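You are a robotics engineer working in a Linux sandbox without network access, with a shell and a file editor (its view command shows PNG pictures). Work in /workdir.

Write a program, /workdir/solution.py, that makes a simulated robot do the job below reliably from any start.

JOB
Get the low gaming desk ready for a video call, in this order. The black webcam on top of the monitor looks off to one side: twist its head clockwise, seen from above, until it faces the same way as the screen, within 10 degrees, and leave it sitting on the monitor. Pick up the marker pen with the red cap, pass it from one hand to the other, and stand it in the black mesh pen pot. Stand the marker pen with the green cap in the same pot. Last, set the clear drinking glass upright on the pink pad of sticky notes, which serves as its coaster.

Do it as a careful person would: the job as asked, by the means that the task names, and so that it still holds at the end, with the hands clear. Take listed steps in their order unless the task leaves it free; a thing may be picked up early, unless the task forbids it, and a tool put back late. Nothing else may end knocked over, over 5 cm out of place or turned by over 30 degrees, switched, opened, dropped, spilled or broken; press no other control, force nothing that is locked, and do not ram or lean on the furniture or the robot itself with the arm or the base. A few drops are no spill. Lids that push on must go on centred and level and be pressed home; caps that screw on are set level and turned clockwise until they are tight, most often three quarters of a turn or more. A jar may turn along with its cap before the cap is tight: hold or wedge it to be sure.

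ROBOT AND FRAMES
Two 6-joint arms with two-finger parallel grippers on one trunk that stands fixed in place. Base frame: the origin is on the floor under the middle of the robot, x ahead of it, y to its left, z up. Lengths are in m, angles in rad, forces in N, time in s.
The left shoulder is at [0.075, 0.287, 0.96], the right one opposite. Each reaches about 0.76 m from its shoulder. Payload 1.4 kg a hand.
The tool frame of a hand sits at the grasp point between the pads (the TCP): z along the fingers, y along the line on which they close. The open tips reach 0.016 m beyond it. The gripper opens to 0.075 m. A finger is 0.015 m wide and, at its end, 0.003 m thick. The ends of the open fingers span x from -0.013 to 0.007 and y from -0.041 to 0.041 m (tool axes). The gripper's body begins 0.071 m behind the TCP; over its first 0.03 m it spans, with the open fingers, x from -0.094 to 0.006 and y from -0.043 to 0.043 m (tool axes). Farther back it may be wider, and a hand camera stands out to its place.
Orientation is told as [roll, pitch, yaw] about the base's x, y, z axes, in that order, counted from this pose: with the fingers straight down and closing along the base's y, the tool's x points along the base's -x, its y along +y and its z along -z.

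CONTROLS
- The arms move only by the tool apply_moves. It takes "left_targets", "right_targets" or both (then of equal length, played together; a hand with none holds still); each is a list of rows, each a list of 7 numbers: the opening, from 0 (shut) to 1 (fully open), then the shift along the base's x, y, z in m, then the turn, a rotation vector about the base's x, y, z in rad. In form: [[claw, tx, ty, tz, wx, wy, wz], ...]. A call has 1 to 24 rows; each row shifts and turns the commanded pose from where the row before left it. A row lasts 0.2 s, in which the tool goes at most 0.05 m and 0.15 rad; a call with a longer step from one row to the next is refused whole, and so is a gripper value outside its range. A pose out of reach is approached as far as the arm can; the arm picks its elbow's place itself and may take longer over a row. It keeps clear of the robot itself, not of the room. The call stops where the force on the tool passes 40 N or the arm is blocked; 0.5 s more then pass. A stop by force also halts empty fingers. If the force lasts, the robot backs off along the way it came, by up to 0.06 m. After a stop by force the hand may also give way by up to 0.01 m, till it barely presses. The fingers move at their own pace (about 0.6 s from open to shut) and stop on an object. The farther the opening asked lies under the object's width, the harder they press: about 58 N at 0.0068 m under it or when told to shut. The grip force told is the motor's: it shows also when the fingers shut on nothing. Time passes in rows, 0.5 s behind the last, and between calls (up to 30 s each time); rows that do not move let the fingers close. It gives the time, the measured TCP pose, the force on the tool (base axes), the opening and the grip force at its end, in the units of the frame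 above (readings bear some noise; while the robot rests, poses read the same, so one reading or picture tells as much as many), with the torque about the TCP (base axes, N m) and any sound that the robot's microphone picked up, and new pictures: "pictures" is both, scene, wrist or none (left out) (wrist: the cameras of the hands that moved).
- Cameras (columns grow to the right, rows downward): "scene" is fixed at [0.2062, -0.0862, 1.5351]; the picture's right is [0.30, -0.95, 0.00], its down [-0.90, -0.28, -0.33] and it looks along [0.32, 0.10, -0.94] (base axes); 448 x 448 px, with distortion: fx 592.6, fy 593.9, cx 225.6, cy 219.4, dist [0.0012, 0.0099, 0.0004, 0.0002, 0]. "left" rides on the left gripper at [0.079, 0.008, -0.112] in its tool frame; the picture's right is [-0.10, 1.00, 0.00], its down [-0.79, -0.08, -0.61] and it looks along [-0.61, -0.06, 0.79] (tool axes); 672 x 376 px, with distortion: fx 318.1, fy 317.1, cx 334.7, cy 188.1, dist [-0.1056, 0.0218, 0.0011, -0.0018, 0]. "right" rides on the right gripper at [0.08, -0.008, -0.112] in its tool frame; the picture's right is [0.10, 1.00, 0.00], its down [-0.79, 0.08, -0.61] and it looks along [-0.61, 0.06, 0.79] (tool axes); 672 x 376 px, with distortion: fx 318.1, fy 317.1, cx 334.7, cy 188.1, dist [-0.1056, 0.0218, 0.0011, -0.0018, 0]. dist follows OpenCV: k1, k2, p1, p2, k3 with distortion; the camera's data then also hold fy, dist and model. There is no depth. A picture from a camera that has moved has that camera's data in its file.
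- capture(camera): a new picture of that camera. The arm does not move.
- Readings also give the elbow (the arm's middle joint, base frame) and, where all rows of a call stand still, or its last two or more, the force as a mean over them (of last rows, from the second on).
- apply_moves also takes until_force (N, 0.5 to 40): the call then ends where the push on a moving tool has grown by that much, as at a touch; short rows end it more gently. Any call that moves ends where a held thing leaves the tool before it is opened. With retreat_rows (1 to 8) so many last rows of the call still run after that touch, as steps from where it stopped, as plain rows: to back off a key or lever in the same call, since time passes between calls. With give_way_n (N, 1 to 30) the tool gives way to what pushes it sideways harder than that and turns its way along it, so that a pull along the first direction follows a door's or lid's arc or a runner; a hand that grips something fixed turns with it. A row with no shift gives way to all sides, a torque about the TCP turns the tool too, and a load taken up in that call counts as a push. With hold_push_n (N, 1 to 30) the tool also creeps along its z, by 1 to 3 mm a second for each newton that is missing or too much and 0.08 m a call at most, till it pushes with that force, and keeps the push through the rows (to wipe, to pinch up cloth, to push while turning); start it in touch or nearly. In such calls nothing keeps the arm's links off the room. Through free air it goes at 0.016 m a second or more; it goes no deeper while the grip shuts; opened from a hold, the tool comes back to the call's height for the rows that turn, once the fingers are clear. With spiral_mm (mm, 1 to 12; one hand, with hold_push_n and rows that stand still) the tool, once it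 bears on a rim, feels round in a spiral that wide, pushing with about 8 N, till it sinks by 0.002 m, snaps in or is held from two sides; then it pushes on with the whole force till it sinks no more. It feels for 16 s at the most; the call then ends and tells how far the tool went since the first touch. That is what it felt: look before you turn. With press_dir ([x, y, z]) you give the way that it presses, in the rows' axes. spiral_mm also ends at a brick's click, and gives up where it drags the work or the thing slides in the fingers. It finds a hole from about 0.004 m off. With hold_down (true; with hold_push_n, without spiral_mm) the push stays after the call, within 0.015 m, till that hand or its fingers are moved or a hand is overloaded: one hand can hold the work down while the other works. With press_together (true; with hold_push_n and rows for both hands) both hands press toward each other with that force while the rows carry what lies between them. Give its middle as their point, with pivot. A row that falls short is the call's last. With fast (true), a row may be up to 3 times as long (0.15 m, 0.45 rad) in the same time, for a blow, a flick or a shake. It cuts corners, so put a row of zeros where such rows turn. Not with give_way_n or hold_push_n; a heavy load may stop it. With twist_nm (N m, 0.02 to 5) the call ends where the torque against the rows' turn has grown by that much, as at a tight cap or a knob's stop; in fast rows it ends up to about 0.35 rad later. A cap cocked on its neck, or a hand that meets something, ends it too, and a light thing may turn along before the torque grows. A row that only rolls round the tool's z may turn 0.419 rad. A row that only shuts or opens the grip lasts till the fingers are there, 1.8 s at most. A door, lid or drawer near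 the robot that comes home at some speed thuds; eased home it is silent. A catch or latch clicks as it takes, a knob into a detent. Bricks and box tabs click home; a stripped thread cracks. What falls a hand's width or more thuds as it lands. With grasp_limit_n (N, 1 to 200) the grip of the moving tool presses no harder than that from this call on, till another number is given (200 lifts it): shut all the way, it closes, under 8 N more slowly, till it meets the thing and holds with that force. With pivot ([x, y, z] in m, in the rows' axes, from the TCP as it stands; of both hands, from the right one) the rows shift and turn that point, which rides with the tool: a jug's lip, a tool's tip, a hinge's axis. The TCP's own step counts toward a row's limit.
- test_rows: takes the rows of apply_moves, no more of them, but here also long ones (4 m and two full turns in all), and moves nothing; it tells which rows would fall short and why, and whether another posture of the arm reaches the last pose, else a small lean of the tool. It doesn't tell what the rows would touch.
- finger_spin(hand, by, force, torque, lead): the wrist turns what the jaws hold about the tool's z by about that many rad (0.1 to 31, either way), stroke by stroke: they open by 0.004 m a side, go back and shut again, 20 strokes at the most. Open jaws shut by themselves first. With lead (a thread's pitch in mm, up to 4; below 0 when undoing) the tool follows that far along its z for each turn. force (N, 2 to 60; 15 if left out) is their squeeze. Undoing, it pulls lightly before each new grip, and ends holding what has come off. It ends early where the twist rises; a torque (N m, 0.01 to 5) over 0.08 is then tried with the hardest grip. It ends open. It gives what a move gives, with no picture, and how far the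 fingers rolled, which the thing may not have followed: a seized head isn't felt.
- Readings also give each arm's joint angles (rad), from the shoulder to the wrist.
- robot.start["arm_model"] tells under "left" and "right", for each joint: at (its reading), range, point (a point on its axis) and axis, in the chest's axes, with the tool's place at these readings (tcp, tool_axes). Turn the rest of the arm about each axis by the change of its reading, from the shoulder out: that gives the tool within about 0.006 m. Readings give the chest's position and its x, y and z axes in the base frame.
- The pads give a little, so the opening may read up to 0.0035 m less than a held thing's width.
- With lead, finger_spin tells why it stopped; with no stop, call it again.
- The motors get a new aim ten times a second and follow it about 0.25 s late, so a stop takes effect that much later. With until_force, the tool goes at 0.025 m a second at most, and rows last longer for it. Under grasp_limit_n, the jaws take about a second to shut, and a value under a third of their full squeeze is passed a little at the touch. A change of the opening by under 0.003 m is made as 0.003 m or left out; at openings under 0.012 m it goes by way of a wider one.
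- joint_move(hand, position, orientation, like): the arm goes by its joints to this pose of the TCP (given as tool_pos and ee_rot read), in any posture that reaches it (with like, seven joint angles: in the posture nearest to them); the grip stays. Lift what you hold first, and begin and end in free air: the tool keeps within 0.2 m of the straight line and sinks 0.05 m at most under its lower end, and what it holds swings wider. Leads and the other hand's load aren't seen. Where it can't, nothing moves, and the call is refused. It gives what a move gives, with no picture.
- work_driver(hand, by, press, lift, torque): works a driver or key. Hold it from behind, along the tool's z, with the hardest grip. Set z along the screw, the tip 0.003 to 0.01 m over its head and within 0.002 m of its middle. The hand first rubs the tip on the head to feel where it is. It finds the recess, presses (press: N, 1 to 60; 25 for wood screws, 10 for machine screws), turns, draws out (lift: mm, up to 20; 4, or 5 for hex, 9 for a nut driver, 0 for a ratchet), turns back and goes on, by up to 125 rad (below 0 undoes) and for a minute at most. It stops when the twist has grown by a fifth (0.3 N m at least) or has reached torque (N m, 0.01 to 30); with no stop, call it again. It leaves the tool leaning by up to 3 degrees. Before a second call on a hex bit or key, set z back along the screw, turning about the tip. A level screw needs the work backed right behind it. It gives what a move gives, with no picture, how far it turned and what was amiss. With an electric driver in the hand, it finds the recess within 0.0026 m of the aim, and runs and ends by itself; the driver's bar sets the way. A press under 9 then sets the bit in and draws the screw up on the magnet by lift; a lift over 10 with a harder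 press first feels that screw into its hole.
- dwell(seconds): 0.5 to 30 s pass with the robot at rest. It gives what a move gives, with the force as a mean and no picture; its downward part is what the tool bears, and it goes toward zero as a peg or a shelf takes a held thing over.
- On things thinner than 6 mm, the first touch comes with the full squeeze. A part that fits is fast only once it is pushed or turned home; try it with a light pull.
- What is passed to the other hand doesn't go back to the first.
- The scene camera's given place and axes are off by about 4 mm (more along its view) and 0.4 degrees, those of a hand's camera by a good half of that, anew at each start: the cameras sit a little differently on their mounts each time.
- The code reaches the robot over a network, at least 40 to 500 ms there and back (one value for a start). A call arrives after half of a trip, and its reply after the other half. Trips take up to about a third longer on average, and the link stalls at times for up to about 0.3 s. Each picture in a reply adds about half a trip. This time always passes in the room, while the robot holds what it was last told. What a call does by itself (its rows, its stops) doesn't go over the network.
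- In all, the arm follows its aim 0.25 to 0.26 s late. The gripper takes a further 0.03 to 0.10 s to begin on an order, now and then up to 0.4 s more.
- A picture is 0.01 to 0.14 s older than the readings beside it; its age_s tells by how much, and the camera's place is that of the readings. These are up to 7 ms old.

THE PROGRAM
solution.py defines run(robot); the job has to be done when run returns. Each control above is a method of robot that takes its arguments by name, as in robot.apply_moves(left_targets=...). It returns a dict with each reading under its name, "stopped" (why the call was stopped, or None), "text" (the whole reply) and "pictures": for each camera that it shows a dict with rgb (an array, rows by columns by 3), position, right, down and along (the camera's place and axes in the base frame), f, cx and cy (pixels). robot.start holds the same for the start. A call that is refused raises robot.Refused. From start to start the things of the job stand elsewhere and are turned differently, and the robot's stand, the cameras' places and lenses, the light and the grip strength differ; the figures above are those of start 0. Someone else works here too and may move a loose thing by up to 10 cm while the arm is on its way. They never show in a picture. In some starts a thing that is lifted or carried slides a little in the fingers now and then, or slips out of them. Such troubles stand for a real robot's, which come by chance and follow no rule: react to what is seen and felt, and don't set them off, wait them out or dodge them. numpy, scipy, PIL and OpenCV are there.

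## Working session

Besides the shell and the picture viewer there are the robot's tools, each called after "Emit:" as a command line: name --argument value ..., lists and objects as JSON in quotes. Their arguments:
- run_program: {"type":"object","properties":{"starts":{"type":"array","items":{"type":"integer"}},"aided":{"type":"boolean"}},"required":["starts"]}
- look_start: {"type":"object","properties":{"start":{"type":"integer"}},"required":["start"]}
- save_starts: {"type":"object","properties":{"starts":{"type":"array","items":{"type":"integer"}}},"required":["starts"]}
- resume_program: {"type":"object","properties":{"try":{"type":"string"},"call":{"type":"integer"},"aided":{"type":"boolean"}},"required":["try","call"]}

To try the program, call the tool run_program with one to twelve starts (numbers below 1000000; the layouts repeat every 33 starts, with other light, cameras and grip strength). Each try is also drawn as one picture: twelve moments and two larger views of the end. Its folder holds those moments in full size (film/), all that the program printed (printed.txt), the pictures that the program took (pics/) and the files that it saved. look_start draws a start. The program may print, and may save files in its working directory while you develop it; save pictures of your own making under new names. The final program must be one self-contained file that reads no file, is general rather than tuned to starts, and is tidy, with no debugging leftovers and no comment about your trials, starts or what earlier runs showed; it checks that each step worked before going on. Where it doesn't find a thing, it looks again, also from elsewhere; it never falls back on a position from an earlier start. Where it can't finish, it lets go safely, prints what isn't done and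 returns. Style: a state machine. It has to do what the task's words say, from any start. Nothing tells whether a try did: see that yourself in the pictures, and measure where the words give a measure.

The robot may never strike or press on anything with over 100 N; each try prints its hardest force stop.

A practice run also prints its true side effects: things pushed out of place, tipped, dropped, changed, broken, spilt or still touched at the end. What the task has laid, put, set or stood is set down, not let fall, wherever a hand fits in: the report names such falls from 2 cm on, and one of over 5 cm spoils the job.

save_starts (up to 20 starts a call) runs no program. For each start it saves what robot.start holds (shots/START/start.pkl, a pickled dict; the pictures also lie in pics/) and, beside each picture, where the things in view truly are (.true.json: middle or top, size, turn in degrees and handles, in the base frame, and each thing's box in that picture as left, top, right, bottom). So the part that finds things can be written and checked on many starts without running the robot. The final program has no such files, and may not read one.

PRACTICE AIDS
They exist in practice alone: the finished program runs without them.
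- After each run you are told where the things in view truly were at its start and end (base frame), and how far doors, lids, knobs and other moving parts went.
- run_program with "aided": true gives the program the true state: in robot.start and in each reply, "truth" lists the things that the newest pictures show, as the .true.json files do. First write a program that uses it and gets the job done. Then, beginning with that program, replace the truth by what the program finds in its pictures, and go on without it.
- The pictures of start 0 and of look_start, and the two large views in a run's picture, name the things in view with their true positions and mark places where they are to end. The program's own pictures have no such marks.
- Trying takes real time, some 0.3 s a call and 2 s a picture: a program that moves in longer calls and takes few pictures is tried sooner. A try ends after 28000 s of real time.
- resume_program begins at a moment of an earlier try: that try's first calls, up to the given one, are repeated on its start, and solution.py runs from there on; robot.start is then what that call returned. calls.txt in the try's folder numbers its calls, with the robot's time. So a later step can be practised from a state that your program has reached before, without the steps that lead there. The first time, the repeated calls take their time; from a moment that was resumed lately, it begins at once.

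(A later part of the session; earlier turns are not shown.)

```bash
cd /workdir/dev; ./build.sh; cmp ../solution.py solution_032.py && echo same; sed -n 175,343p src/a_core.py | grep -v '#dbg$'
```

```text
same
            pixels = np.round(self.project(self.tcp + corners @ self.tool.T)).astype(np.int32)
            cv2.fillConvexPoly(clear, cv2.convexHull(pixels), 0)
        return clear

    @lru_cache(maxsize=18)
    def map(self, kind):
        """The picture as the function `kind` sees it, blank where the hand is."""
        values = kind(self.rgb.astype(np.float32) / 255).astype(np.float32)
        return values * (self.clear() if values.ndim == 2 else self.clear()[..., None])

    def sample(self, image, pixels):
        grid = pixels.reshape(-1, pixels.shape[-2], 2).astype(np.float32)
        values = np.concatenate([cv2.remap(image, grid[i:i + 30000], None, cv2.INTER_LINEAR)
                                 for i in range(0, len(grid), 30000)])
        return values.reshape(pixels.shape[:-1] + image.shape[2:])


def camera_mount(view):
    """How far a camera sits from its told place on the hand, from the open fingers before a plain wall."""
    grey = cv2.GaussianBlur(view.rgb.mean(2).astype(np.float32), (0, 0), 0.7)
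    true_tips = np.array([[0.0058, side * (view.width / 2 + 0.0002), TIP_REACH] for side in (-1, 1)])
    seen_tips = []
    for side, pixel in zip((-1, 1), view.project(view.tcp + true_tips @ view.tool.T)):
        corner = pixel.astype(int) - [20, 16]
        patch = cv2.resize(grey[corner[1]:corner[1] + 56, corner[0]:corner[0] + 40], None, fx=4, fy=4,
                           interpolation=cv2.INTER_CUBIC)
        dark, light = np.percentile(patch, [5, 70])
        labels, sizes = cv2.connectedComponentsWithStats((patch < (dark + light) / 2).astype(np.uint8))[1:3]
        if len(sizes) != 2 or light < 1.3 * dark:
            return None
        rows, columns = np.nonzero(labels)
        top = rows.min()
        if not 8 < top < 130:
            return None
        inner = np.mean([side * (side * columns[rows == top + k]).min() - side / 2 for k in range(32, 64, 4)])
        pixels = (np.array([[columns[rows < top + 4].mean(), top], [inner, top + 46]]) + 0.5) / 4 - 0.5 + corner
        rays = view.rays(pixels) @ view.seat_axes.T
        apex, edge = view.seat + rays * (TIP_REACH - view.seat[2]) / rays[:, 2:]
        seen_tips.append([apex[0], edge[1], TIP_REACH])
    seen_tips = np.array(seen_tips)
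    scale = np.ptp(true_tips[:, 1]) / np.ptp(seen_tips[:, 1])
    mount = true_tips.mean(0) - scale * (seen_tips.mean(0) - view.seat) - view.seat
    return mount if norm(mount) < 0.012 and np.ptp(seen_tips[:, 0]) < 0.0015 else None


class Calibration:
    """Finds the errors of both arms by making rays to the same marks on the screen and the desk meet."""

    ARM_SPREAD = np.r_[np.radians([0.6, 0.6, 0.7, 2.0, 1.5, 2.5]), [0.003] * 3]
    SLACK_SPREAD = np.r_[[0.003] * 3, [0.0013] * 3]
    RAY_NOISE = 0.002
    ANCHORS = 16

    def __init__(self, arms):
        self.arms, self.views, self.marks, self.pairs = arms, [], [], []
        down, y = np.meshgrid(np.arange(0, 0.42, 0.001), np.arange(-0.42, 0.4, 0.001), indexing='ij')
        self.planes = [np.stack([np.full_like(y, 0.555), y, 0.77 - down], -1),
                       np.stack([0.64 - down, y, np.full_like(y, 0.33)], -1)]

    @staticmethod
    def find_marks(view, plane):
        """Marks in the picture laid flat on a plane: their places there, their looks and their rays."""
        pixels = view.project(plane).astype(np.float32)
        flat = cv2.remap((255 * (view.rgb.mean(2) / 255) ** 0.7).astype(np.uint8), pixels, None, cv2.INTER_CUBIC)
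        mask = cv2.erode((view.sample(view.clear(), pixels) > 0.99).astype(np.uint8), np.ones((9, 9), np.uint8))
        sift = cv2.SIFT_create(contrastThreshold=0.025)
        spots = {spot.pt: spot for spot in sift.detect(flat, mask) if spot.size > 2.5}
        spots = sorted(spots.values(), key=lambda spot: -spot.response)[:700]
        if len(spots) < 20:
            return None
        for spot in spots:
            spot.angle = 0
        spots, looks = sift.compute(flat, spots)
        places = np.float32([spot.pt for spot in spots])
        rays = view.rays(cv2.remap(pixels, places[None], None, cv2.INTER_LINEAR)[0])
        return places, np.sqrt(looks / looks.sum(1, keepdims=True)), rays

    @staticmethod
    def match(first, second):
        """The rays, in each of two pictures, to the marks that they share on a plane."""
        if first is None or second is None:
            return None
        unlike = 1 - first[1] @ second[1].T + (norm(first[0][:, None] - second[0]) > 150)
        best, runner_up = np.partition(unlike, 1, axis=1)[:, :2].T
        i = np.nonzero(best < 0.7 * runner_up)[0]
        j = unlike[i].argmin(1)
        if len(i) < 15:
            return None
        agree = cv2.findHomography(first[0][i], second[0][j], cv2.RANSAC, 2.0)[1][:, 0] > 0
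        if agree.sum() < 15:
            return None
        stride = agree.sum() // 80 + 1
        return first[2][i[agree][::stride]], second[2][j[agree][::stride]]

    def add(self, view):
        """Ties a picture to the first ones."""
        marks = [self.find_marks(view, plane) for plane in self.planes]
        for index, other in enumerate(self.marks):
            shared = [rays for rays in map(self.match, other, marks) if rays]
            if shared and norm(self.views[index].place - view.place) > 0.03:
                self.pairs.append((index, len(self.views), *map(np.vstack, zip(*shared))))
        self.views.append(view)
        if len(self.marks) < self.ANCHORS:
            self.marks.append(marks)

    def solve(self, rounds, tolerance):
        """Gauss-Newton rounds, with a tolerance for wrong matches that shrinks; tells the typical gap."""
        count = len(self.views)
        spread = np.r_[np.tile(self.ARM_SPREAD, 2), np.tile(self.SLACK_SPREAD, count)]
        gaps = [[np.inf]]
        for k in range(rounds if self.pairs else 0):
            limit = max(self.RAY_NOISE, tolerance * 0.65 ** k)
            stiffness, pull, gaps = np.zeros((6 * count, 6 * count)), np.zeros(6 * count), []
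            for i, j, rays_i, rays_j in self.pairs:
                a, b = rays_i @ self.views[i].axes.T, rays_j @ self.views[j].axes.T
                line = self.views[j].place - self.views[i].place
                along, normal = unit(line), np.cross(a, b)
                across_a, across_b = np.cross(along, a), np.cross(b, along)
                scale = np.hypot(norm(across_a), norm(across_b))[:, None]
                gap = normal @ along / scale[:, 0]
                slide = (normal - np.outer(normal @ along, along)) / norm(line)
                rates = np.c_[np.cross(a, across_b), -slide, np.cross(b, across_a), slide] / scale
                weighted = rates.T / (1 + (gap / limit) ** 2) ** 2 / max(limit, 2 * self.RAY_NOISE) ** 2
                rows = np.r_[6 * i:6 * i + 6, 6 * j:6 * j + 6]
                stiffness[np.ix_(rows, rows)] += weighted @ rates
                pull[rows] += weighted @ gap
                gaps.append(np.abs(gap))
            links = np.vstack([self.camera_rates(i) for i in range(count)])
            errors = np.concatenate([np.r_[arm.offsets, arm.shift] for arm in self.arms]
                                    + [view.slack for view in self.views])
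            errors -= np.linalg.solve(links.T @ stiffness @ links + np.diag(spread ** -2),
                                      links.T @ pull + errors / spread ** 2)
            for arm, values in zip(self.arms, errors[:18].reshape(2, 9)):
                arm.offsets, arm.shift = values[:6], values[6:]
            for view, values in zip(self.views, errors[18:].reshape(-1, 6)):
                view.slack = values
                view.update()
        return np.median(np.concatenate(gaps))

    def camera_rates(self, index):
        """How a picture's camera turns and shifts with each of the unknown errors."""
        view = self.views[index]
        points, axes = view.arm.chain(view.angles + view.arm.offsets)[2:]
        rates = np.zeros((6, 18 + 6 * len(self.views)))
        arm, own = 9 * self.arms.index(view.arm), 18 + 6 * index
        rates[:, arm:arm + 6] = np.c_[axes, np.cross(axes, view.place - points)].T
        rates[3:, arm + 6:arm + 9] = view.tool
        rates[:, own:own + 6] = np.eye(6)
        rates[3:, own:own + 3] = np.cross(np.eye(3), view.place - view.tcp).T
        return rates

    def screen(self):
        """A point of the screen and the yaw of the way to its back, from where the rays meet."""
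        points = []
        for i, j, rays_i, rays_j in self.pairs:
            a, b = rays_i @ self.views[i].axes.T, rays_j @ self.views[j].axes.T
            normal = np.cross(a, b)
            reach = np.sum(np.cross(self.views[j].place - self.views[i].place, b) * normal, 1) / norm(normal) ** 2
            points.append((self.views[i].place + reach[:, None] * a)[norm(normal) > 0.25])
        points = np.vstack(points)
        points = points[points[:, 2] > DESK_GUESS + 0.12]
        if len(points) < 100:
            raise Trouble('the screen was not found')
        middle, fit = np.median(points, 0), np.zeros(3)
        terms, depths = np.c_[np.ones(len(points)), (points - middle)[:, 1:]], points[:, 0] - middle[0]
        for limit in (0.05, 0.02, 0.01, 0.005, 0.003):
            near = np.abs(terms @ fit - depths) < limit
            fit = np.linalg.lstsq(terms[near], depths[near], rcond=None)[0]
        return middle + [fit[0], 0, 0], -np.arctan(fit[1])
```

```bash
cd /workdir/dev; grep -v '#dbg$' src/b_find.py
```

```text
# ---------------------------------------------------------------- what the pictures show

def ramp(values, low, high):
    return np.clip((values - low) / (high - low), 0, 1)


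def shares(rgb):
    """The shares of red, green and blue in each pixel."""
    rgb = cv2.GaussianBlur(rgb, (0, 0), 0.6) + 0.015
    return np.moveaxis(rgb / rgb.sum(2, keepdims=True), 2, 0)


def red(rgb):
    r, g, b = shares(rgb)
    return ramp(r - np.maximum(g, b), 0.12, 0.3) * ramp(np.abs(g - b), 0.11, 0.06)


def green(rgb):
    r, g, b = shares(rgb)
    return ramp(g - np.maximum(r, b), 0.05, 0.16) * ramp(b - r, 0.16, 0.1)


def pink(rgb):
    r, g, b = shares(rgb)
    return ramp(r - g, 0.03, 0.06) * ramp(r - g, 0.22, 0.17) * ramp(b - g, -0.005, 0.012) \
        * ramp(r - b, -0.01, 0.01) * ramp(rgb.mean(2), 0.12, 0.25)


def white(rgb):
    return ramp(np.ptp(shares(rgb), axis=0), 0.16, 0.09) * ramp(rgb.mean(2), 0.08, 0.25)


def brightness(rgb):
    return np.log(cv2.GaussianBlur(rgb.mean(2), (0, 0), 0.7) + 0.03)


def edges(rgb):
    """The direction of each edge as a vector at twice its angle, of length near 1 where it is clear."""
    level = cv2.GaussianBlur(np.sqrt(rgb + 0.01), (0, 0), 0.7)
    du, dv = (cv2.Sobel(level, cv2.CV_32F, *order, scale=1 / 8) for order in ((1, 0), (0, 1)))
    uu, uv, vv = (cv2.GaussianBlur(product.mean(2), (0, 0), 0.7) for product in (du * du, du * dv, dv * dv))
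    size = np.sqrt(uu + vv + 1e-9)
    return np.dstack([vv - uu, -2 * uv]) / (size * (size + 0.012))[..., None]


def colour_at(view, kind, points):
    return view.sample(view.map(kind), view.project(points))


def edge_at(view, points, tangents):
    """From -1 to 1: whether the picture has an edge that runs along the tangent at each point."""
    pixels = view.project(points)
    du, dv = np.moveaxis(unit(view.project(points + 0.001 * tangents) - pixels), -1, 0)
    seen = view.sample(view.map(edges), pixels)
    return seen[..., 0] * (du * du - dv * dv) + seen[..., 1] * 2 * du * dv


# ---------------------------------------------------------------- shapes of the things
# Each function rates an array of guesses against one picture: 0 for no likeness, near 1 at best.

PAD_SIDE, PAD_HEIGHT = 0.076, 0.010
POT_RADIUS, POT_HEIGHT, POT_DEPTH = 0.040, 0.098, 0.091
GLASS_RADIUS, GLASS_HEIGHT, GLASS_TAPER = 0.039, 0.092, 0.05
PEN_LENGTH, PEN_RADIUS, CAP_LENGTH, PLUG_LENGTH = 0.135, 0.0087, 0.046, 0.006
HEAD_LENGTH, HEAD_HEIGHT, HEAD_DEPTH = 0.093, 0.033, 0.0245


def rate_pad(view, guesses):
    """Guesses: the middle of the pad's top, and its yaw."""
    normals = heading(guesses[:, 3, None] + np.repeat(np.arange(4), 12) * np.pi / 2)
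    tangents = np.cross(UP, normals)
    along = np.tile(np.linspace(-0.9, 0.9, 12), 4)[:, None]
    border = guesses[:, None, :3] + PAD_SIDE / 2 * (normals + along * tangents)
    facing = np.sum((view.place - border) * normals, -1) > 0
    outline = border - PAD_HEIGHT * facing[..., None] * UP
    inside = np.mean([colour_at(view, pink, border - depth * normals) for depth in (0.002, 0.008, 0.02)], 0)
    outside = colour_at(view, pink, outline + 0.002 * normals)
    return np.mean(inside * (0.6 + 0.4 * edge_at(view, border, tangents)) - 0.5 * outside, 1)


def rate_rim(view, guesses, radii, count=72):
    """Guesses: the middle of a level rim, whose edges have these radii."""
    normals = heading(np.arange(count) * 2 * np.pi / count)
    middle, tangents = guesses[:, None] - 0.001 * UP, np.cross(UP, normals)
    return np.mean([edge_at(view, middle + radius * normals, tangents).mean(1) for radius in radii], 0)


def rate_sides(view, guesses, radius, height, taper):
    """Guesses: the middle of the rim of an upright vessel, whose sides are rated."""
    depths = np.linspace(0.05, 0.95, 16)[:, None] * height
    line, radii = guesses[:, None] - depths * UP, radius - taper * depths
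    above = (view.place - line)[..., 2:]
    sight = view.place - line - above * UP
    share = np.clip((radii + taper * above) / norm(sight)[..., None], -1, 1)
    normals = [share * unit(sight) + sign * np.sqrt(1 - share ** 2) * np.cross(UP, unit(sight)) for sign in (-1, 1)]
    return np.mean([edge_at(view, line + radii * normal, UP + taper * normal).mean(1) for normal in normals], 0)


def rate_pot(view, guesses):
    return 0.8 * rate_rim(view, guesses, [POT_RADIUS - 0.0025, POT_RADIUS + 0.0005]) \
        + 0.2 * rate_sides(view, guesses, POT_RADIUS, POT_HEIGHT, 0.0)


def rate_glass(view, guesses):
    return 0.65 * rate_rim(view, guesses, [GLASS_RADIUS - 0.002, GLASS_RADIUS]) \
        + 0.35 * rate_sides(view, guesses, GLASS_RADIUS, GLASS_HEIGHT, GLASS_TAPER)


def rate_pen(view, guesses, colour):
    """Guesses: the pen's middle, and the direction toward its cap."""
    along = np.linspace(-PEN_LENGTH / 2 + 0.002, PEN_LENGTH / 2 - 0.002, 44)
    cap = ramp(along, PEN_LENGTH / 2 - CAP_LENGTH, PEN_LENGTH / 2 - CAP_LENGTH + 0.001)
    barrel = (1 - cap) * (along > PLUG_LENGTH - PEN_LENGTH / 2)
    axis = unit(guesses[:, None, 3:])
    line = guesses[:, None, :3] + along[:, None] * axis
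    side = PEN_RADIUS * unit(np.cross(axis, view.place - line))
    front = np.cross(side, axis)
    skin = [line + 0.8 * front + sign * 0.6 * side for sign in (-1, 1)]
    coloured, pale = (np.mean([colour_at(view, kind, points) for points in skin], 0) for kind in (colour, white))
    spill = np.mean([colour_at(view, colour, line + sign * 1.3 * side) for sign in (-1, 1)], 0)
    outline = np.mean([edge_at(view, line + sign * side, axis) for sign in (-1, 1)], 0)
    return np.mean((1 - barrel) * (coloured - 0.5 * spill) + barrel * (0.4 * pale - coloured) + 0.6 * outline, 1)


def head_outline():
    """Points round the face of the webcam's head, and their normals, as (along, up)."""
    straight, radius = (HEAD_LENGTH - HEAD_HEIGHT) / 2, HEAD_HEIGHT / 2
    angles = np.r_[np.linspace(-1.5, 1.5, 16), [np.pi / 2] * 16]
    normals = np.c_[np.cos(angles), np.sin(angles)]
    points = np.c_[straight * np.r_[np.ones(16), np.linspace(0.95, -0.95, 16)], np.zeros(32)] + radius * normals
    return np.r_[points, -points], np.r_[normals, -normals]


def rate_head(view, guesses, up):
    """Guesses: the middle of the webcam's head, and the yaw of the way to its back."""
    along = unit(np.cross(up, heading(guesses[:, 3])))
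    back, face = np.cross(along, up)[:, None], np.stack([along, np.broadcast_to(up, along.shape)], 1)
    points, normals = (part @ face for part in head_outline())
    points = points + guesses[:, None, :3]
    total = 0
    for sign in (-1, 1):
        rim = points + sign * HEAD_DEPTH / 2 * back
        sight = unit(view.place - rim)
        sees_face, sees_side = sign * np.sum(sight * back, -1), np.sum(sight * normals, -1)
        outward = unit(normals * np.abs(sees_face)[..., None] + sign * back * np.abs(sees_side)[..., None])
        step = 0.005 * norm(view.place - rim)[..., None] * outward
        outer, inner = view.project(rim + step), view.project(rim - step)
        seen = (view.sample(view.clear(), outer) > 0.99) & (view.sample(view.clear(), inner) > 0.99)
        contrast = view.sample(view.map(brightness), outer) - view.sample(view.map(brightness), inner)
        total += np.mean(np.tanh(1.5 * contrast) * seen * (sees_face * sees_side < 0), 1)
    return total


# ---------------------------------------------------------------- fitting shapes to pictures

def grid(*ranges):
    return np.stack(np.meshgrid(*ranges, indexing='ij'), -1).reshape(-1, len(ranges))


def rate(shape, views, guesses, *details):
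    guesses = np.atleast_2d(guesses)
    return np.concatenate([np.mean([shape(view, guesses[i:i + 2000], *details) for view in views], 0)
                           for i in range(0, len(guesses), 2000)])


def climb(score, start, spread, rounds=14):
    """The best guess near a start, by drawing ever closer round the best ones; and its score."""
    draws, spread = np.random.default_rng(0), np.asarray(spread, float)
    middle, shape = np.array(start, float), np.eye(len(spread))
    for _ in range(rounds):
        steps = draws.standard_normal((40, len(spread))) @ np.linalg.cholesky(shape).T
        steps = np.r_[steps, -steps]
        best = steps[np.argsort(-score(middle + steps * spread))[:12]]
        middle += best.mean(0) * spread
        shape = 0.4 * shape + 0.6 * best.T @ best / len(best) + 1e-9 * np.eye(len(spread))
    return middle, score(middle[None])[0]


def peaks(seeds, values, spacing, count):
    """The best few of the seeds that lie apart."""
    order, best = np.argsort(-values), []
    while len(order) and len(best) < count:
        best.append(seeds[order[0]])
        order = order[np.any(np.abs(seeds[order] - best[-1]) > spacing, 1)]
    return np.array(best)


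def search(score, seeds, spread, tries=4):
    """The best of the climbs from a few good seeds; and its score."""
    starts = peaks(seeds, score(seeds), 2.5 * np.asarray(spread), tries)
    return max((climb(score, start, spread) for start in starts), key=lambda fit: fit[1])


def best_rating(shape, views, guess, *details):
    """The mean rating of a guess in the two pictures that show it best."""
    return np.mean(sorted(shape(view, guess[None], *details)[0] for view in views)[-2:])


def find_pad(views, area, level, free=0.0):
    """The pad within an area (x from, x to, y from, y to), its height free by so much; and its rating."""
    seeds = grid(np.arange(*area[:2], 0.012), np.arange(*area[2:], 0.012), [level + PAD_HEIGHT], [-0.5, 0, 0.5])
    pad = search(lambda guesses: rate(rate_pad, views, guesses), seeds, [0.006, 0.006, free, 0.2], 2)[0]
    return pad, best_rating(rate_pad, views, pad)


def find_vessel(shape, views, area, heights, free=0.0, apart=None):
    """The middle of the pot's or the glass's rim within an area, and not at the place `apart`; and its rating."""
    seeds = grid(np.arange(*area[:2], 0.003), np.arange(*area[2:], 0.003), heights)
    if apart is not None:
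        seeds = seeds[norm(seeds - apart) > 0.06]
    seeds = seeds[np.argsort(-rate(rate_rim, views, seeds, [GLASS_RADIUS], 24))[:300]]
    rim = search(lambda guesses: rate(shape, views, guesses), seeds, [0.002, 0.002, free])[0]
    return rim, best_rating(shape, views, rim)


def find_glass(views, area, level, pot):
    """The glass on the desk or on the pad, else on top of something higher; and its rating."""
    fits = [find_vessel(rate_glass, views, area, level + GLASS_HEIGHT + base, apart=pot) for base in (0, PAD_HEIGHT)]
    if max(rating for _, rating in fits) < 0.4:
        heights = level + GLASS_HEIGHT + np.arange(0.016, 0.11, 0.005)
        fits.append(find_vessel(rate_glass, views, area, heights, 0.002, pot))
    return max(fits, key=lambda fit: fit[1])


def fit_pen(views, seeds, colour, spread, tries=1):
    pen = search(lambda guesses: rate(rate_pen, views, guesses, colour), np.atleast_2d(seeds), spread, tries)[0]
    return np.r_[pen[:3], unit(pen[3:])], best_rating(rate_pen, views, pen, colour)


def find_pen(views, area, level, colour):
    """A pen that lies or leans anywhere within an area of the desk; and its rating."""
    spots = grid(np.arange(*area[:2], 0.007), np.arange(*area[2:], 0.007), level + np.arange(PEN_RADIUS, 0.125, 0.007))
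    specks = spots[:, None] + 0.004 * np.r_[np.eye(3), -np.eye(3)]
    spots = peaks(spots, np.mean([colour_at(view, colour, specks) for view in views], (0, 2)), 0.008, 16)
    which, yaws, slopes, ends = grid(np.arange(len(spots)), np.arange(0, 2 * np.pi, 0.15),
                                     np.radians(np.arange(-60, 61, 12)),
                                     [CAP_LENGTH - PEN_LENGTH, PEN_LENGTH - PLUG_LENGTH]).T
    axes = heading(yaws) * np.cos(slopes)[:, None] + np.outer(np.sin(slopes), UP)
    seeds = np.c_[spots[which.astype(int)] + ends[:, None] / 2 * axes, axes]
    seeds = seeds[seeds[:, 2] - np.abs(seeds[:, 5]) * PEN_LENGTH / 2 > level - 0.005]
    return fit_pen(views, seeds, colour, [0.006] * 3 + [0.1] * 3, 12)


def find_potted_pen(views, pot, colour):
    """A pen that stands in the pot; and its rating."""
    def pens(guesses):
        foot, top = (pot + np.c_[part, np.zeros(len(part))] for part in np.hsplit(guesses, 2))
        axes = unit(top - foot + POT_DEPTH * UP)
        return np.c_[foot - (POT_DEPTH - 0.003) * UP + PEN_LENGTH / 2 * axes, axes]

    def score(guesses):
        outside = np.maximum(norm(guesses.reshape(-1, 2, 2)) - POT_RADIUS + PEN_RADIUS, 0).sum(1)
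        return rate(rate_pen, views, pens(guesses), colour) - 30 * outside

    pen = pens(search(score, grid(*[np.linspace(-0.028, 0.028, 8)] * 4), [0.004] * 4)[0][None])[0]
    return pen, best_rating(rate_pen, views, pen, colour)


def cap_rating(views, pen, colour):
    """How much of a pen's cap has this colour, in the picture that shows it best."""
    cap = pen[:3] + np.linspace(PEN_LENGTH / 2 - 0.03, PEN_LENGTH / 2, 12)[:, None] * pen[3:]
    return max(colour_at(view, colour, cap).mean() for view in views)
```

Emit:
run_program --starts '[70021,70022,70023,70026,70028,70030,70032,70033,70034,70061]'

```text
start 70021: the program ran to its end; ended at 408 s after 218 calls; force stops 0; side effects: none; picture: runs/035_start70021/film.png
truly, at the start (base frame, m): webcam head middle [0.513, 0.046, 0.739], turned to 40.0 degrees (shut -60.0, open 60.0); marker pen middle [0.293, 0.04, 0.409], turned -90.0 degrees; pen pot middle [0.302, -0.1, 0.357], turned -90.0 degrees; marker pen middle [0.317, 0.04, 0.409], turned -90.0 degrees; tumbler middle [0.305, 0.04, 0.354], turned -90.0 degrees; sticky notes middle [0.305, -0.195, 0.313], turned -90.0 degrees; webcam middle [0.519, 0.046, 0.695], turned -90.0 degrees
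truly, at the end (base frame, m): webcam head middle [0.513, 0.044, 0.739], turned to -1.4 degrees (shut -60.0, open 60.0); marker pen middle [0.286, -0.102, 0.378], turned 165.0 degrees; pen pot middle [0.302, -0.1, 0.357], turned -90.0 degrees; marker pen middle [0.297, -0.082, 0.378], turned 170.0 degrees; tumbler middle [0.306, -0.189, 0.364], turned -119.0 degrees; sticky notes middle [0.305, -0.195, 0.313], turned -90.0 degrees; decimal key middle [0.377, -0.201, 0.332], slid to -0.0 (shut 0.0, open 0.004); keypad enter key middle [0.386, -0.219, 0.333], slid to -0.0 (shut 0.0, open 0.004); keypad zero key middle [0.377, -0.182, 0.332], slid to -0.0 (shut 0.0, open 0.004); webcam middle [0.519, 0.044, 0.695], turned -90.0 degrees; forward mouse button middle [0.391, -0.262, 0.33], slid to -0.0 (shut 0.0, open 0.001); keypad three key middle [0.396, -0.201, 0.333], slid to -0.0 (shut 0.0, open 0.004); mouse middle [0.379, -0.292, 0.329], turned -99.0 degrees; forward arrow key middle [0.378, -0.159, 0.332], slid to -0.0 (shut 0.0, open 0.004); keypad two key middle [0.396, -0.182, 0.333], slid to -0.0 (shut 0.0, open 0.004); lamp plug middle [0.209, 0.49, 0.5], turned -6.0 degrees
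truly, parts that move: webcam head turns from -60 (shut) to 60 (open) degrees: 40 at the start, -1.4 to 40 on the way, -1.4 at the end; monitor screen turns from -4 (shut) to 15 (open) degrees: -0 at the start, -0.3 to -0 on the way, -0.3 at the end; keypad zero key slides from 0 (shut) to 4 (open) mm: -0 at the start, -0 to -0 on the way, -0 at the end; forward arrow key slides from 0 (shut) to 4 (open) mm: -0 at the start, -0 to -0 on the way, -0 at the end; keypad two key slides from 0 (shut) to 4 (open) mm: -0 at the start, -0 to -0 on the way, -0 at the end; keypad one key slides from 0 (shut) to 4 (open) mm: -0 at the start, -0 to -0 on the way, -0 at the end; decimal key slides from 0 (shut) to 4 (open) mm: -0 at the start, -0 to -0 on the way, -0 at the end; down arrow key slides from 0 (shut) to 4 (open) mm: -0 at the start, -0 to -0 on the way, -0 at the end
The job is done.

start 70022: the program ran to its end; ended at 440 s after 218 calls; force stops 0; side effects: none; picture: runs/035_start70022/film.png
truly, at the start (base frame, m): webcam head middle [0.563, 0.046, 0.739], turned to 40.0 degrees (shut -60.0, open 60.0); marker pen middle [0.343, 0.04, 0.409], turned -90.0 degrees; pen pot middle [0.352, -0.1, 0.357], turned -90.0 degrees; marker pen middle [0.367, 0.04, 0.409], turned -90.0 degrees; tumbler middle [0.355, 0.04, 0.354], turned -90.0 degrees; sticky notes middle [0.355, -0.195, 0.313], turned -90.0 degrees; webcam middle [0.569, 0.046, 0.695], turned -90.0 degrees
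truly, at the end (base frame, m): webcam head middle [0.563, 0.045, 0.739], turned to -0.4 degrees (shut -60.0, open 60.0); marker pen middle [0.336, -0.102, 0.378], turned 165.0 degrees; pen pot middle [0.352, -0.1, 0.357], turned -90.0 degrees; marker pen middle [0.346, -0.083, 0.377], turned 166.0 degrees; tumbler middle [0.353, -0.194, 0.364], turned -90.0 degrees; sticky notes middle [0.356, -0.195, 0.313], turned -90.0 degrees; lamp plug middle [0.259, 0.49, 0.5], turned -6.0 degrees; headset middle [0.407, 0.253, 0.37], turned -90.0 degrees; webcam middle [0.569, 0.045, 0.695], turned -90.0 degrees; lamp cord middle [0.329, 0.414, 0.359]; headset volume wheel middle [0.354, 0.174, 0.336], turned to 120.0 degrees (shut 0.0, open 240.0); menu mouse button middle [0.458, -0.313, 0.334], slid to -0.0 (shut 0.0, open 0.001); forward mouse button middle [0.441, -0.262, 0.33], slid to -0.0 (shut 0.0, open 0.001); scroll wheel middle [0.464, -0.297, 0.334], turned to -0.0 degrees (shut 0.0, open 360.0); mouse middle [0.429, -0.292, 0.329], turned -99.0 degrees; main mouse button middle [0.464, -0.281, 0.334], slid to -0.0 (shut 0.0, open 0.001)
truly, parts that move: webcam head turns from -60 (shut) to 60 (open) degrees: 40 at the start, -0.4 to 40 on the way, -0.4 at the end; monitor screen turns from -4 (shut) to 15 (open) degrees: -0 at the start, -0.2 to -0 on the way, -0.2 at the end; keypad zero key slides from 0 (shut) to 4 (open) mm: -0 at the start, -0 to -0 on the way, -0 at the end; forward arrow key slides from 0 (shut) to 4 (open) mm: -0 at the start, -0 to -0 on the way, -0 at the end; decimal key slides from 0 (shut) to 4 (open) mm: -0 at the start, -0 to -0 on the way, -0 at the end; down arrow key slides from 0 (shut) to 4 (open) mm: -0 at the start, -0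 to -0 on the way, -0 at the end; back arrow key slides from 0 (shut) to 4 (open) mm: -0 at the start, -0 to -0 on the way, -0 at the end; keypad one key slides from 0 (shut) to 4 (open) mm: -0 at the start, -0 to -0 on the way, -0 at the end
The job is done.

start 70023: the program ran to its end; ended at 481 s after 213 calls; force stops 0; side effects: none; picture: runs/035_start70023/film.png
truly, at the start (base frame, m): webcam head middle [0.513, 0.046, 0.739], turned to 40.0 degrees (shut -60.0, open 60.0); marker pen middle [0.293, 0.04, 0.409], turned -90.0 degrees; pen pot middle [0.302, -0.1, 0.357], turned -90.0 degrees; marker pen middle [0.317, 0.04, 0.409], turned -90.0 degrees; tumbler middle [0.305, 0.04, 0.354], turned -90.0 degrees; sticky notes middle [0.305, -0.195, 0.313], turned -90.0 degrees; webcam middle [0.519, 0.046, 0.695], turned -90.0 degrees
truly, at the end (base frame, m): webcam head middle [0.512, 0.043, 0.739], turned to -0.2 degrees (shut -60.0, open 60.0); marker pen middle [0.288, -0.097, 0.378], turned 160.0 degrees; pen pot middle [0.302, -0.1, 0.357], turned -90.0 degrees; marker pen middle [0.3, -0.078, 0.378], turned 169.0 degrees; tumbler middle [0.307, -0.19, 0.364], turned -116.0 degrees; sticky notes middle [0.305, -0.195, 0.313], turned -90.0 degrees; lamp plug middle [0.209, 0.49, 0.5], turned -6.0 degrees; decimal key middle [0.377, -0.201, 0.332], slid to -0.0 (shut 0.0, open 0.004); keypad enter key middle [0.386, -0.219, 0.333], slid to -0.0 (shut 0.0, open 0.004); keypad zero key middle [0.377, -0.182, 0.332], slid to -0.0 (shut 0.0, open 0.004); forward mouse button middle [0.391, -0.262, 0.33], slid to -0.0 (shut 0.0, open 0.001); mouse middle [0.379, -0.292, 0.329], turned -99.0 degrees; keypad three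 key middle [0.396, -0.201, 0.333], slid to -0.0 (shut 0.0, open 0.004); forward arrow key middle [0.378, -0.159, 0.332], slid to -0.0 (shut 0.0, open 0.004); keypad two key middle [0.396, -0.182, 0.333], slid to -0.0 (shut 0.0, open 0.004); main mouse button middle [0.414, -0.281, 0.334], slid to -0.0 (shut 0.0, open 0.001)
truly, parts that move: webcam head turns from -60 (shut) to 60 (open) degrees: 40 at the start, -0.2 to 40 on the way, -0.2 at the end; monitor screen turns from -4 (shut) to 15 (open) degrees: -0 at the start, -0.2 to -0 on the way, -0.2 at the end; keypad zero key slides from 0 (shut) to 4 (open) mm: -0 at the start, -0 to -0 on the way, -0 at the end; forward arrow key slides from 0 (shut) to 4 (open) mm: -0 at the start, -0 to -0 on the way, -0 at the end; keypad two key slides from 0 (shut) to 4 (open) mm: -0 at the start, -0 to -0 on the way, -0 at the end; decimal key slides from 0 (shut) to 4 (open) mm: -0 at the start, -0 to -0 on the way, -0 at the end; keypad one key slides from 0 (shut) to 4 (open) mm: -0 at the start, -0 to -0 on the way, -0 at the end; keypad three key slides from 0 (shut) to 4 (open) mm: -0 at the start, -0 to -0 on the way, -0 at the end
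The job is done.

start 70026: the program ran to its end; ended at 412 s after 222 calls; force stops 0; side effects: none; picture: runs/035_start70026/film.png
truly, at the start (base frame, m): webcam head middle [0.563, 0.046, 0.739], turned to 40.0 degrees (shut -60.0, open 60.0); marker pen middle [0.343, 0.04, 0.409], turned -90.0 degrees; pen pot middle [0.348, -0.088, 0.357], turned -175.0 degrees; marker pen middle [0.367, 0.04, 0.409], turned -90.0 degrees; tumbler middle [0.355, 0.04, 0.354], turned -90.0 degrees; sticky notes middle [0.349, -0.195, 0.313], turned 93.0 degrees; webcam middle [0.569, 0.046, 0.695], turned -90.0 degrees
truly, at the end (base frame, m): webcam head middle [0.561, 0.043, 0.739], turned to 0.1 degrees (shut -60.0, open 60.0); marker pen middle [0.332, -0.091, 0.378], turned 167.0 degrees; pen pot middle [0.348, -0.088, 0.357], turned -175.0 degrees; marker pen middle [0.341, -0.072, 0.377], turned 167.0 degrees; tumbler middle [0.35, -0.193, 0.364], turned -94.0 degrees; sticky notes middle [0.349, -0.195, 0.313], turned 93.0 degrees; lamp plug middle [0.259, 0.49, 0.5], turned -6.0 degrees; decimal key middle [0.427, -0.201, 0.332], slid to -0.0 (shut 0.0, open 0.004); keypad enter key middle [0.436, -0.219, 0.333], slid to -0.0 (shut 0.0, open 0.004); keypad zero key middle [0.427, -0.182, 0.332], slid to -0.0 (shut 0.0, open 0.004); forward mouse button middle [0.441, -0.262, 0.33], slid to -0.0 (shut 0.0, open 0.001); mouse middle [0.429, -0.292, 0.329], turned -99.0 degrees; keypad three key middle [0.446, -0.201, 0.333], slid to -0.0 (shut 0.0, open 0.004); forward arrow key middle [0.428, -0.159, 0.332], slid to -0.0 (shut 0.0, open 0.004); keypad two key middle [0.446, -0.182, 0.333], slid to -0.0 (shut 0.0, open 0.004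); down arrow key middle [0.428, -0.14, 0.332], slid to -0.0 (shut 0.0, open 0.004)
truly, parts that move: webcam head turns from -60 (shut) to 60 (open) degrees: 40 at the start, 0.1 to 40 on the way, 0.1 at the end; monitor screen turns from -4 (shut) to 15 (open) degrees: -0 at the start, -0.2 to -0 on the way, -0.2 at the end; keypad zero key slides from 0 (shut) to 4 (open) mm: -0 at the start, -0 to -0 on the way, -0 at the end; forward arrow key slides from 0 (shut) to 4 (open) mm: -0 at the start, -0 to -0 on the way, -0 at the end; decimal key slides from 0 (shut) to 4 (open) mm: -0 at the start, -0 to -0 on the way, -0 at the end; down arrow key slides from 0 (shut) to 4 (open) mm: -0 at the start, -0 to -0 on the way, -0 at the end; keypad two key slides from 0 (shut) to 4 (open) mm: -0 at the start, -0 to -0 on the way, -0 at the end; keypad one key slides from 0 (shut) to 4 (open) mm: -0 at the start, -0 to -0 on the way, -0 at the end
The job is done.

start 70028: the program ran to its end; ended at 648 s after 615 calls; force stops 0; side effects: none; picture: runs/035_start70028/film.png
truly, at the start (base frame, m): webcam head middle [0.613, 0.096, 0.739], turned to 40.0 degrees (shut -60.0, open 60.0); marker pen middle [0.393, 0.09, 0.409], turned -90.0 degrees; pen pot middle [0.395, -0.037, 0.357], turned 178.0 degrees; marker pen middle [0.417, 0.09, 0.409], turned -90.0 degrees; tumbler middle [0.405, 0.09, 0.354], turned -90.0 degrees; sticky notes middle [0.405, -0.145, 0.313], turned -90.0 degrees; webcam middle [0.619, 0.096, 0.695], turned -90.0 degrees
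truly, at the end (base frame, m): webcam head middle [0.613, 0.094, 0.739], turned to -0.3 degrees (shut -60.0, open 60.0); marker pen middle [0.379, -0.038, 0.378], turned 167.0 degrees; pen pot middle [0.395, -0.037, 0.357], turned 178.0 degrees; marker pen middle [0.39, -0.02, 0.377], turned 165.0 degrees; tumbler middle [0.405, -0.141, 0.364], turned -127.0 degrees; sticky notes middle [0.405, -0.145, 0.313], turned -90.0 degrees; lamp plug middle [0.309, 0.54, 0.5], turned -6.0 degrees; headset middle [0.458, 0.303, 0.37], turned -90.0 degrees; webcam middle [0.619, 0.094, 0.695], turned -90.0 degrees; headset volume wheel middle [0.404, 0.224, 0.336], turned to 120.0 degrees (shut 0.0, open 240.0); lamp cord middle [0.379, 0.464, 0.359]; menu mouse button middle [0.508, -0.263, 0.334], slid to -0.0 (shut 0.0, open 0.001); mouse middle [0.479, -0.242, 0.329], turned -99.0 degrees; control key middle [0.484, 0.191, 0.332], slid to -0.0 (shut 0.0, open 0.004); scroll wheel middle [0.514, -0.247, 0.334], turned to -0.0 degrees (shut 0.0, open 360.0); main mouse button middle [0.514, -0.231, 0.334], slid to -0.0 (shut 0.0, open 0.001)
truly, parts that move: webcam head turns from -60 (shut) to 60 (open) degrees: 40 at the start, -0.3 to 40 on the way, -0.3 at the end; monitor screen turns from -4 (shut) to 15 (open) degrees: -0 at the start, -0.2 to -0 on the way, -0.2 at the end; decimal key slides from 0 (shut) to 4 (open) mm: -0 at the start, -0 to -0 on the way, -0 at the end; keypad zero key slides from 0 (shut) to 4 (open) mm: -0 at the start, -0 to -0 on the way, -0 at the end; keypad enter key slides from 0 (shut) to 4 (open) mm: -0 at the start, -0 to -0 on the way, -0 at the end; forward arrow key slides from 0 (shut) to 4 (open) mm: -0 at the start, -0 to -0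 on the way, -0 at the end; keypad three key slides from 0 (shut) to 4 (open) mm: -0 at the start, -0 to -0 on the way, -0 at the end; keypad two key slides from 0 (shut) to 4 (open) mm: -0 at the start, -0 to -0 on the way, -0 at the end
pick_glass: something is in the way of the right hand
The job is done.

start 70030: the program ran to its end; ended at 405 s after 222 calls; force stops 0; side effects: none; picture: runs/035_start70030/film.png
truly, at the start (base frame, m): webcam head middle [0.513, -0.004, 0.739], turned to 40.0 degrees (shut -60.0, open 60.0); marker pen middle [0.293, -0.01, 0.409], turned -90.0 degrees; pen pot middle [0.295, -0.14, 0.357], turned -88.0 degrees; marker pen middle [0.317, -0.01, 0.409], turned -90.0 degrees; tumbler middle [0.305, -0.01, 0.354], turned -90.0 degrees; sticky notes middle [0.305, -0.245, 0.313], turned -90.0 degrees; webcam middle [0.519, -0.004, 0.695], turned -90.0 degrees
truly, at the end (base frame, m): webcam head middle [0.513, -0.007, 0.739], turned to -1.3 degrees (shut -60.0, open 60.0); marker pen middle [0.282, -0.143, 0.377], turned -180.0 degrees; pen pot middle [0.295, -0.14, 0.357], turned -88.0 degrees; marker pen middle [0.291, -0.125, 0.376], turned 175.0 degrees; tumbler middle [0.308, -0.245, 0.364], turned -77.0 degrees; sticky notes middle [0.305, -0.245, 0.313], turned -90.0 degrees; lamp plug middle [0.209, 0.44, 0.5], turned -6.0 degrees; decimal key middle [0.377, -0.25, 0.332], slid to -0.0 (shut 0.0, open 0.004); keypad enter key middle [0.386, -0.269, 0.333], slid to -0.0 (shut 0.0, open 0.004); keypad zero key middle [0.378, -0.232, 0.332], slid to -0.0 (shut 0.0, open 0.004); forward mouse button middle [0.391, -0.312, 0.33], slid to -0.0 (shut 0.0, open 0.001); mouse middle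 [0.379, -0.342, 0.329], turned -99.0 degrees; keypad three key middle [0.396, -0.251, 0.333], slid to -0.0 (shut 0.0, open 0.004); forward arrow key middle [0.378, -0.209, 0.332], slid to -0.0 (shut 0.0, open 0.004); keypad two key middle [0.396, -0.232, 0.333], slid to -0.0 (shut 0.0, open 0.004); main mouse button middle [0.414, -0.331, 0.334], slid to -0.0 (shut 0.0, open 0.001)
truly, parts that move: webcam head turns from -60 (shut) to 60 (open) degrees: 40 at the start, -1.3 to 40 on the way, -1.3 at the end; monitor screen turns from -4 (shut) to 15 (open) degrees: -0 at the start, -0.2 to -0 on the way, -0.2 at the end; back arrow key slides from 0 (shut) to 4 (open) mm: -0 at the start, -0 to -0 on the way, -0 at the end; down arrow key slides from 0 (shut) to 4 (open) mm: -0 at the start, -0 to -0 on the way, -0 at the end; second control key slides from 0 (shut) to 4 (open) mm: -0 at the start, -0 to -0 on the way, -0 at the end; up arrow key slides from 0 (shut) to 4 (open) mm: -0 at the start, -0 to -0 on the way, -0 at the end; second shift key slides from 0 (shut) to 4 (open) mm: -0 at the start, -0 to -0 on the way, -0 at the end; forward arrow key slides from 0 (shut) to 4 (open) mm: -0 at the start, -0 to -0 on the way, -0 at the end
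The job is done.

start 70032: the program ran to its end; ended at 633 s after 373 calls; force stops 0; side effects: none; picture: runs/035_start70032/film.png
truly, at the start (base frame, m): webcam head middle [0.613, 0.096, 0.739], turned to 40.0 degrees (shut -60.0, open 60.0); marker pen middle [0.393, 0.09, 0.409], turned -90.0 degrees; pen pot middle [0.388, -0.033, 0.357], turned 3.0 degrees; marker pen middle [0.417, 0.09, 0.409], turned -90.0 degrees; tumbler middle [0.405, 0.09, 0.354], turned -90.0 degrees; sticky notes middle [0.405, -0.145, 0.313], turned -90.0 degrees; webcam middle [0.619, 0.096, 0.695], turned -90.0 degrees
truly, at the end (base frame, m): webcam head middle [0.613, 0.093, 0.739], turned to -0.8 degrees (shut -60.0, open 60.0); marker pen middle [0.373, -0.031, 0.378], turned -179.0 degrees; pen pot middle [0.388, -0.033, 0.357], turned 3.0 degrees; marker pen middle [0.379, -0.049, 0.378], turned -179.0 degrees; tumbler middle [0.405, -0.142, 0.364], turned -120.0 degrees; sticky notes middle [0.405, -0.145, 0.313], turned -90.0 degrees; lamp plug middle [0.309, 0.54, 0.5], turned -6.0 degrees; headset middle [0.457, 0.303, 0.37], turned -90.0 degrees; webcam middle [0.619, 0.094, 0.695], turned -90.0 degrees; headset volume wheel middle [0.404, 0.224, 0.336], turned to 120.0 degrees (shut 0.0, open 240.0); lamp cord middle [0.379, 0.464, 0.359]; menu mouse button middle [0.508, -0.263, 0.334], slid to -0.0 (shut 0.0, open 0.001); mouse middle [0.479, -0.242, 0.329], turned -99.0 degrees; scroll wheel middle [0.514, -0.247, 0.334], turned to -0.0 degrees (shut 0.0, open 360.0); main mouse button middle [0.514, -0.231, 0.334], slid to -0.0 (shut 0.0, open 0.001); keypad enter key middle [0.486, -0.169, 0.333], slid to -0.0 (shut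 0.0, open 0.004)
truly, parts that move: webcam head turns from -60 (shut) to 60 (open) degrees: 40 at the start, -0.8 to 40 on the way, -0.8 at the end; monitor screen turns from -4 (shut) to 15 (open) degrees: -0 at the start, -0.2 to -0 on the way, -0.2 at the end; decimal key slides from 0 (shut) to 4 (open) mm: -0 at the start, -0 to -0 on the way, -0 at the end; keypad enter key slides from 0 (shut) to 4 (open) mm: -0 at the start, -0 to -0 on the way, -0 at the end; keypad zero key slides from 0 (shut) to 4 (open) mm: -0 at the start, -0 to -0 on the way, -0 at the end; forward arrow key slides from 0 (shut) to 4 (open) mm: -0 at the start, -0 to -0 on the way, -0 at the end; keypad three key slides from 0 (shut) to 4 (open) mm: -0 at the start, -0 to -0 on the way, -0 at the end; keypad two key slides from 0 (shut) to 4 (open) mm: -0 at the start, -0 to -0 on the way, -0 at the end
The job is done.

start 70033: the program ran to its end; ended at 628 s after 509 calls; force stops 0; side effects: none; picture: runs/035_start70033/film.png
truly, at the start (base frame, m): webcam head middle [0.513, 0.096, 0.739], turned to 40.0 degrees (shut -60.0, open 60.0); marker pen middle [0.293, 0.09, 0.409], turned -90.0 degrees; pen pot middle [0.29, -0.043, 0.357], turned -99.0 degrees; marker pen middle [0.317, 0.09, 0.409], turned -90.0 degrees; tumbler middle [0.305, 0.09, 0.354], turned -90.0 degrees; sticky notes middle [0.305, -0.145, 0.313], turned -90.0 degrees; webcam middle [0.519, 0.096, 0.695], turned -90.0 degrees
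truly, at the end (base frame, m): webcam head middle [0.513, 0.095, 0.739], turned to -1.0 degrees (shut -60.0, open 60.0); marker pen middle [0.283, -0.046, 0.374], turned 160.0 degrees; pen pot middle [0.29, -0.043, 0.357], turned -99.0 degrees; marker pen middle [0.29, -0.027, 0.376], turned 159.0 degrees; tumbler middle [0.324, 0.04, 0.361], turned -92.0 degrees; sticky notes middle [0.305, -0.145, 0.313], turned -90.0 degrees; webcam middle [0.519, 0.095, 0.695], turned -90.0 degrees; headset middle [0.357, 0.303, 0.37], turned -90.0 degrees; monitor screen middle [0.511, 0.04, 0.524], turned to -0.2 degrees (shut -4.0, open 15.0); menu mouse button middle [0.408, -0.263, 0.334], slid to -0.0 (shut 0.0, open 0.001); scroll wheel middle [0.414, -0.247, 0.334], turned to -0.0 degrees (shut 0.0, open 360.0); main mouse button middle [0.414, -0.231, 0.334], slid to -0.0 (shut 0.0, open 0.001); headset volume wheel middle [0.304, 0.224, 0.336], turned to 120.0 degrees (shut 0.0, open 240.0); forward mouse button middle [0.391, -0.212, 0.33], slid to -0.0 (shut 0.0, open 0.001); mouse middle [0.379, -0.242, 0.329], turned -99.0 degrees; control key middle [0.384, 0.191, 0.332], slid to -0.0 (shut 0.0, open 0.004)
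truly, parts that move: webcam head turns from -60 (shut) to 60 (open) degrees: 40 at the start, -1 to 40 on the way, -1 at the end; monitor screen turns from -4 (shut) to 15 (open) degrees: -0 at the start, -0.2 to -0 on the way, -0.2 at the end; keypad enter key slides from 0 (shut) to 4 (open) mm: -0 at the start, -0 to -0 on the way, -0 at the end; decimal key slides from 0 (shut) to 4 (open) mm: -0 at the start, -0 to -0 on the way, -0 at the end; keypad three key slides from 0 (shut) to 4 (open) mm: -0 at the start, -0 to -0 on the way, -0 at the end; keypad zero key slides from 0 (shut) to 4 (open) mm: -0 at the start, -0 to -0 on the way, -0 at the end; keypad six key slides from 0 (shut) to 4 (open) mm: -0 at the start, -0 to -0 on the way, -0 at the end; plus key slides from 0 (shut) to 4 (open) mm: -0 at the start, -0 to -0 on the way, -0 at the end
set_glass: the right hand was stopped (stopped in row 7 (right hand): the held thing left the tool; the commanded pose is now the measured one)
pick_glass: the glass is not where it was seen
pick_glass: the glass is not where it was seen
pick_glass: the glass is not where it was seen
pick_glass: the glass is not where it was seen
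pick_glass: the glass is not where it was seen
Not done: set the glass on the pad; take the hands clear

start 70034: the program ran to its end; ended at 509 s after 221 calls; force stops 0; side effects: none; picture: runs/035_start70034/film.png
truly, at the start (base frame, m): webcam head middle [0.513, -0.004, 0.739], turned to 40.0 degrees (shut -60.0, open 60.0); marker pen middle [0.293, -0.01, 0.409], turned -90.0 degrees; pen pot middle [0.302, -0.15, 0.357], turned -90.0 degrees; marker pen middle [0.317, -0.01, 0.409], turned -90.0 degrees; tumbler middle [0.305, -0.01, 0.354], turned -90.0 degrees; sticky notes middle [0.305, -0.245, 0.313], turned -90.0 degrees; webcam middle [0.519, -0.004, 0.695], turned -90.0 degrees
truly, at the end (base frame, m): webcam head middle [0.513, -0.006, 0.739], turned to -1.9 degrees (shut -60.0, open 60.0); marker pen middle [0.288, -0.152, 0.377], turned 168.0 degrees; pen pot middle [0.302, -0.15, 0.357], turned -90.0 degrees; marker pen middle [0.296, -0.132, 0.378], turned 172.0 degrees; tumbler middle [0.307, -0.242, 0.364], turned -95.0 degrees; sticky notes middle [0.305, -0.245, 0.313], turned -90.0 degrees; lamp plug middle [0.209, 0.44, 0.5], turned -6.0 degrees; decimal key middle [0.377, -0.251, 0.332], slid to -0.0 (shut 0.0, open 0.004); keypad enter key middle [0.386, -0.269, 0.333], slid to -0.0 (shut 0.0, open 0.004); keypad zero key middle [0.377, -0.232, 0.332], slid to -0.0 (shut 0.0, open 0.004); forward mouse button middle [0.391, -0.312, 0.33], slid to -0.0 (shut 0.0, open 0.001); mouse middle [0.379, -0.342, 0.329], turned -99.0 degrees; keypad three key middle [0.396, -0.251, 0.333], slid to -0.0 (shut 0.0, open 0.004); forward arrow key middle [0.378, -0.209, 0.332], slid to -0.0 (shut 0.0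, open 0.004); keypad two key middle [0.396, -0.232, 0.333], slid to -0.0 (shut 0.0, open 0.004); main mouse button middle [0.414, -0.331, 0.334], slid to -0.0 (shut 0.0, open 0.001)
truly, parts that move: webcam head turns from -60 (shut) to 60 (open) degrees: 40 at the start, -1.9 to 40.2 on the way, -1.9 at the end; monitor screen turns from -4 (shut) to 15 (open) degrees: -0 at the start, -0.2 to -0 on the way, -0.2 at the end; back arrow key slides from 0 (shut) to 4 (open) mm: -0 at the start, -0 to -0 on the way, -0 at the end; down arrow key slides from 0 (shut) to 4 (open) mm: -0 at the start, -0 to -0 on the way, -0 at the end; second control key slides from 0 (shut) to 4 (open) mm: -0 at the start, -0 to -0 on the way, -0 at the end; up arrow key slides from 0 (shut) to 4 (open) mm: -0 at the start, -0 to -0 on the way, -0 at the end; second shift key slides from 0 (shut) to 4 (open) mm: -0 at the start, -0 to -0 on the way, -0 at the end; forward arrow key slides from 0 (shut) to 4 (open) mm: -0 at the start, -0 to -0 on the way, -0 at the end
The job is done.

start 70061: the program ran to its end; ended at 717 s after 470 calls; force stops 0; side effects: none; picture: runs/035_start70061/film.png
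truly, at the start (base frame, m): webcam head middle [0.613, 0.096, 0.739], turned to 40.0 degrees (shut -60.0, open 60.0); marker pen middle [0.393, 0.09, 0.409], turned -90.0 degrees; pen pot middle [0.395, -0.037, 0.357], turned 178.0 degrees; marker pen middle [0.417, 0.09, 0.409], turned -90.0 degrees; tumbler middle [0.405, 0.09, 0.354], turned -90.0 degrees; sticky notes middle [0.405, -0.145, 0.313], turned -90.0 degrees; webcam middle [0.619, 0.096, 0.695], turned -90.0 degrees
truly, at the end (base frame, m): webcam head middle [0.612, 0.094, 0.739], turned to 0.2 degrees (shut -60.0, open 60.0); marker pen middle [0.381, -0.038, 0.377], turned 168.0 degrees; pen pot middle [0.395, -0.037, 0.357], turned 178.0 degrees; marker pen middle [0.387, -0.018, 0.378], turned 176.0 degrees; tumbler middle [0.409, -0.144, 0.364], turned -122.0 degrees; sticky notes middle [0.405, -0.145, 0.313], turned -90.0 degrees; lamp plug middle [0.309, 0.54, 0.5], turned -6.0 degrees; headset middle [0.457, 0.303, 0.37], turned -90.0 degrees; webcam middle [0.619, 0.094, 0.695], turned -91.0 degrees; headset volume wheel middle [0.404, 0.224, 0.336], turned to 120.0 degrees (shut 0.0, open 240.0); lamp cord middle [0.379, 0.464, 0.359]; menu mouse button middle [0.508, -0.263, 0.334], slid to -0.0 (shut 0.0, open 0.001); mouse middle [0.479, -0.242, 0.329], turned -99.0 degrees; control key middle [0.484, 0.191, 0.332], slid to -0.0 (shut 0.0, open 0.004); scroll wheel middle [0.514, -0.247, 0.334], turned to -0.0 degrees (shut 0.0, open 360.0); main mouse button middle [0.514, -0.231, 0.334], slid to -0.0 (shut 0.0, open 0.001)
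truly, parts that move: webcam head turns from -60 (shut) to 60 (open) degrees: 40 at the start, 0.2 to 40 on the way, 0.2 at the end; monitor screen turns from -4 (shut) to 15 (open) degrees: -0 at the start, -0.2 to -0 on the way, -0.2 at the end; decimal key slides from 0 (shut) to 4 (open) mm: -0 at the start, -0 to -0 on the way, -0 at the end; keypad zero key slides from 0 (shut) to 4 (open) mm: -0 at the start, -0 to -0 on the way, -0 at the end; keypad enter key slides from 0 (shut) to 4 (open) mm: -0 at the start, -0 to -0 on the way, -0 at the end; forward arrow key slides from 0 (shut) to 4 (open) mm: -0 at the start, -0 to -0 on the way, -0 at the end; keypad three key slides from 0 (shut) to 4 (open) mm: -0 at the start, -0 to -0 on the way, -0 at the end; keypad two key slides from 0 (shut) to 4 (open) mm: -0 at the start, -0 to -0 on the way, -0 at the end
The job is done.
```

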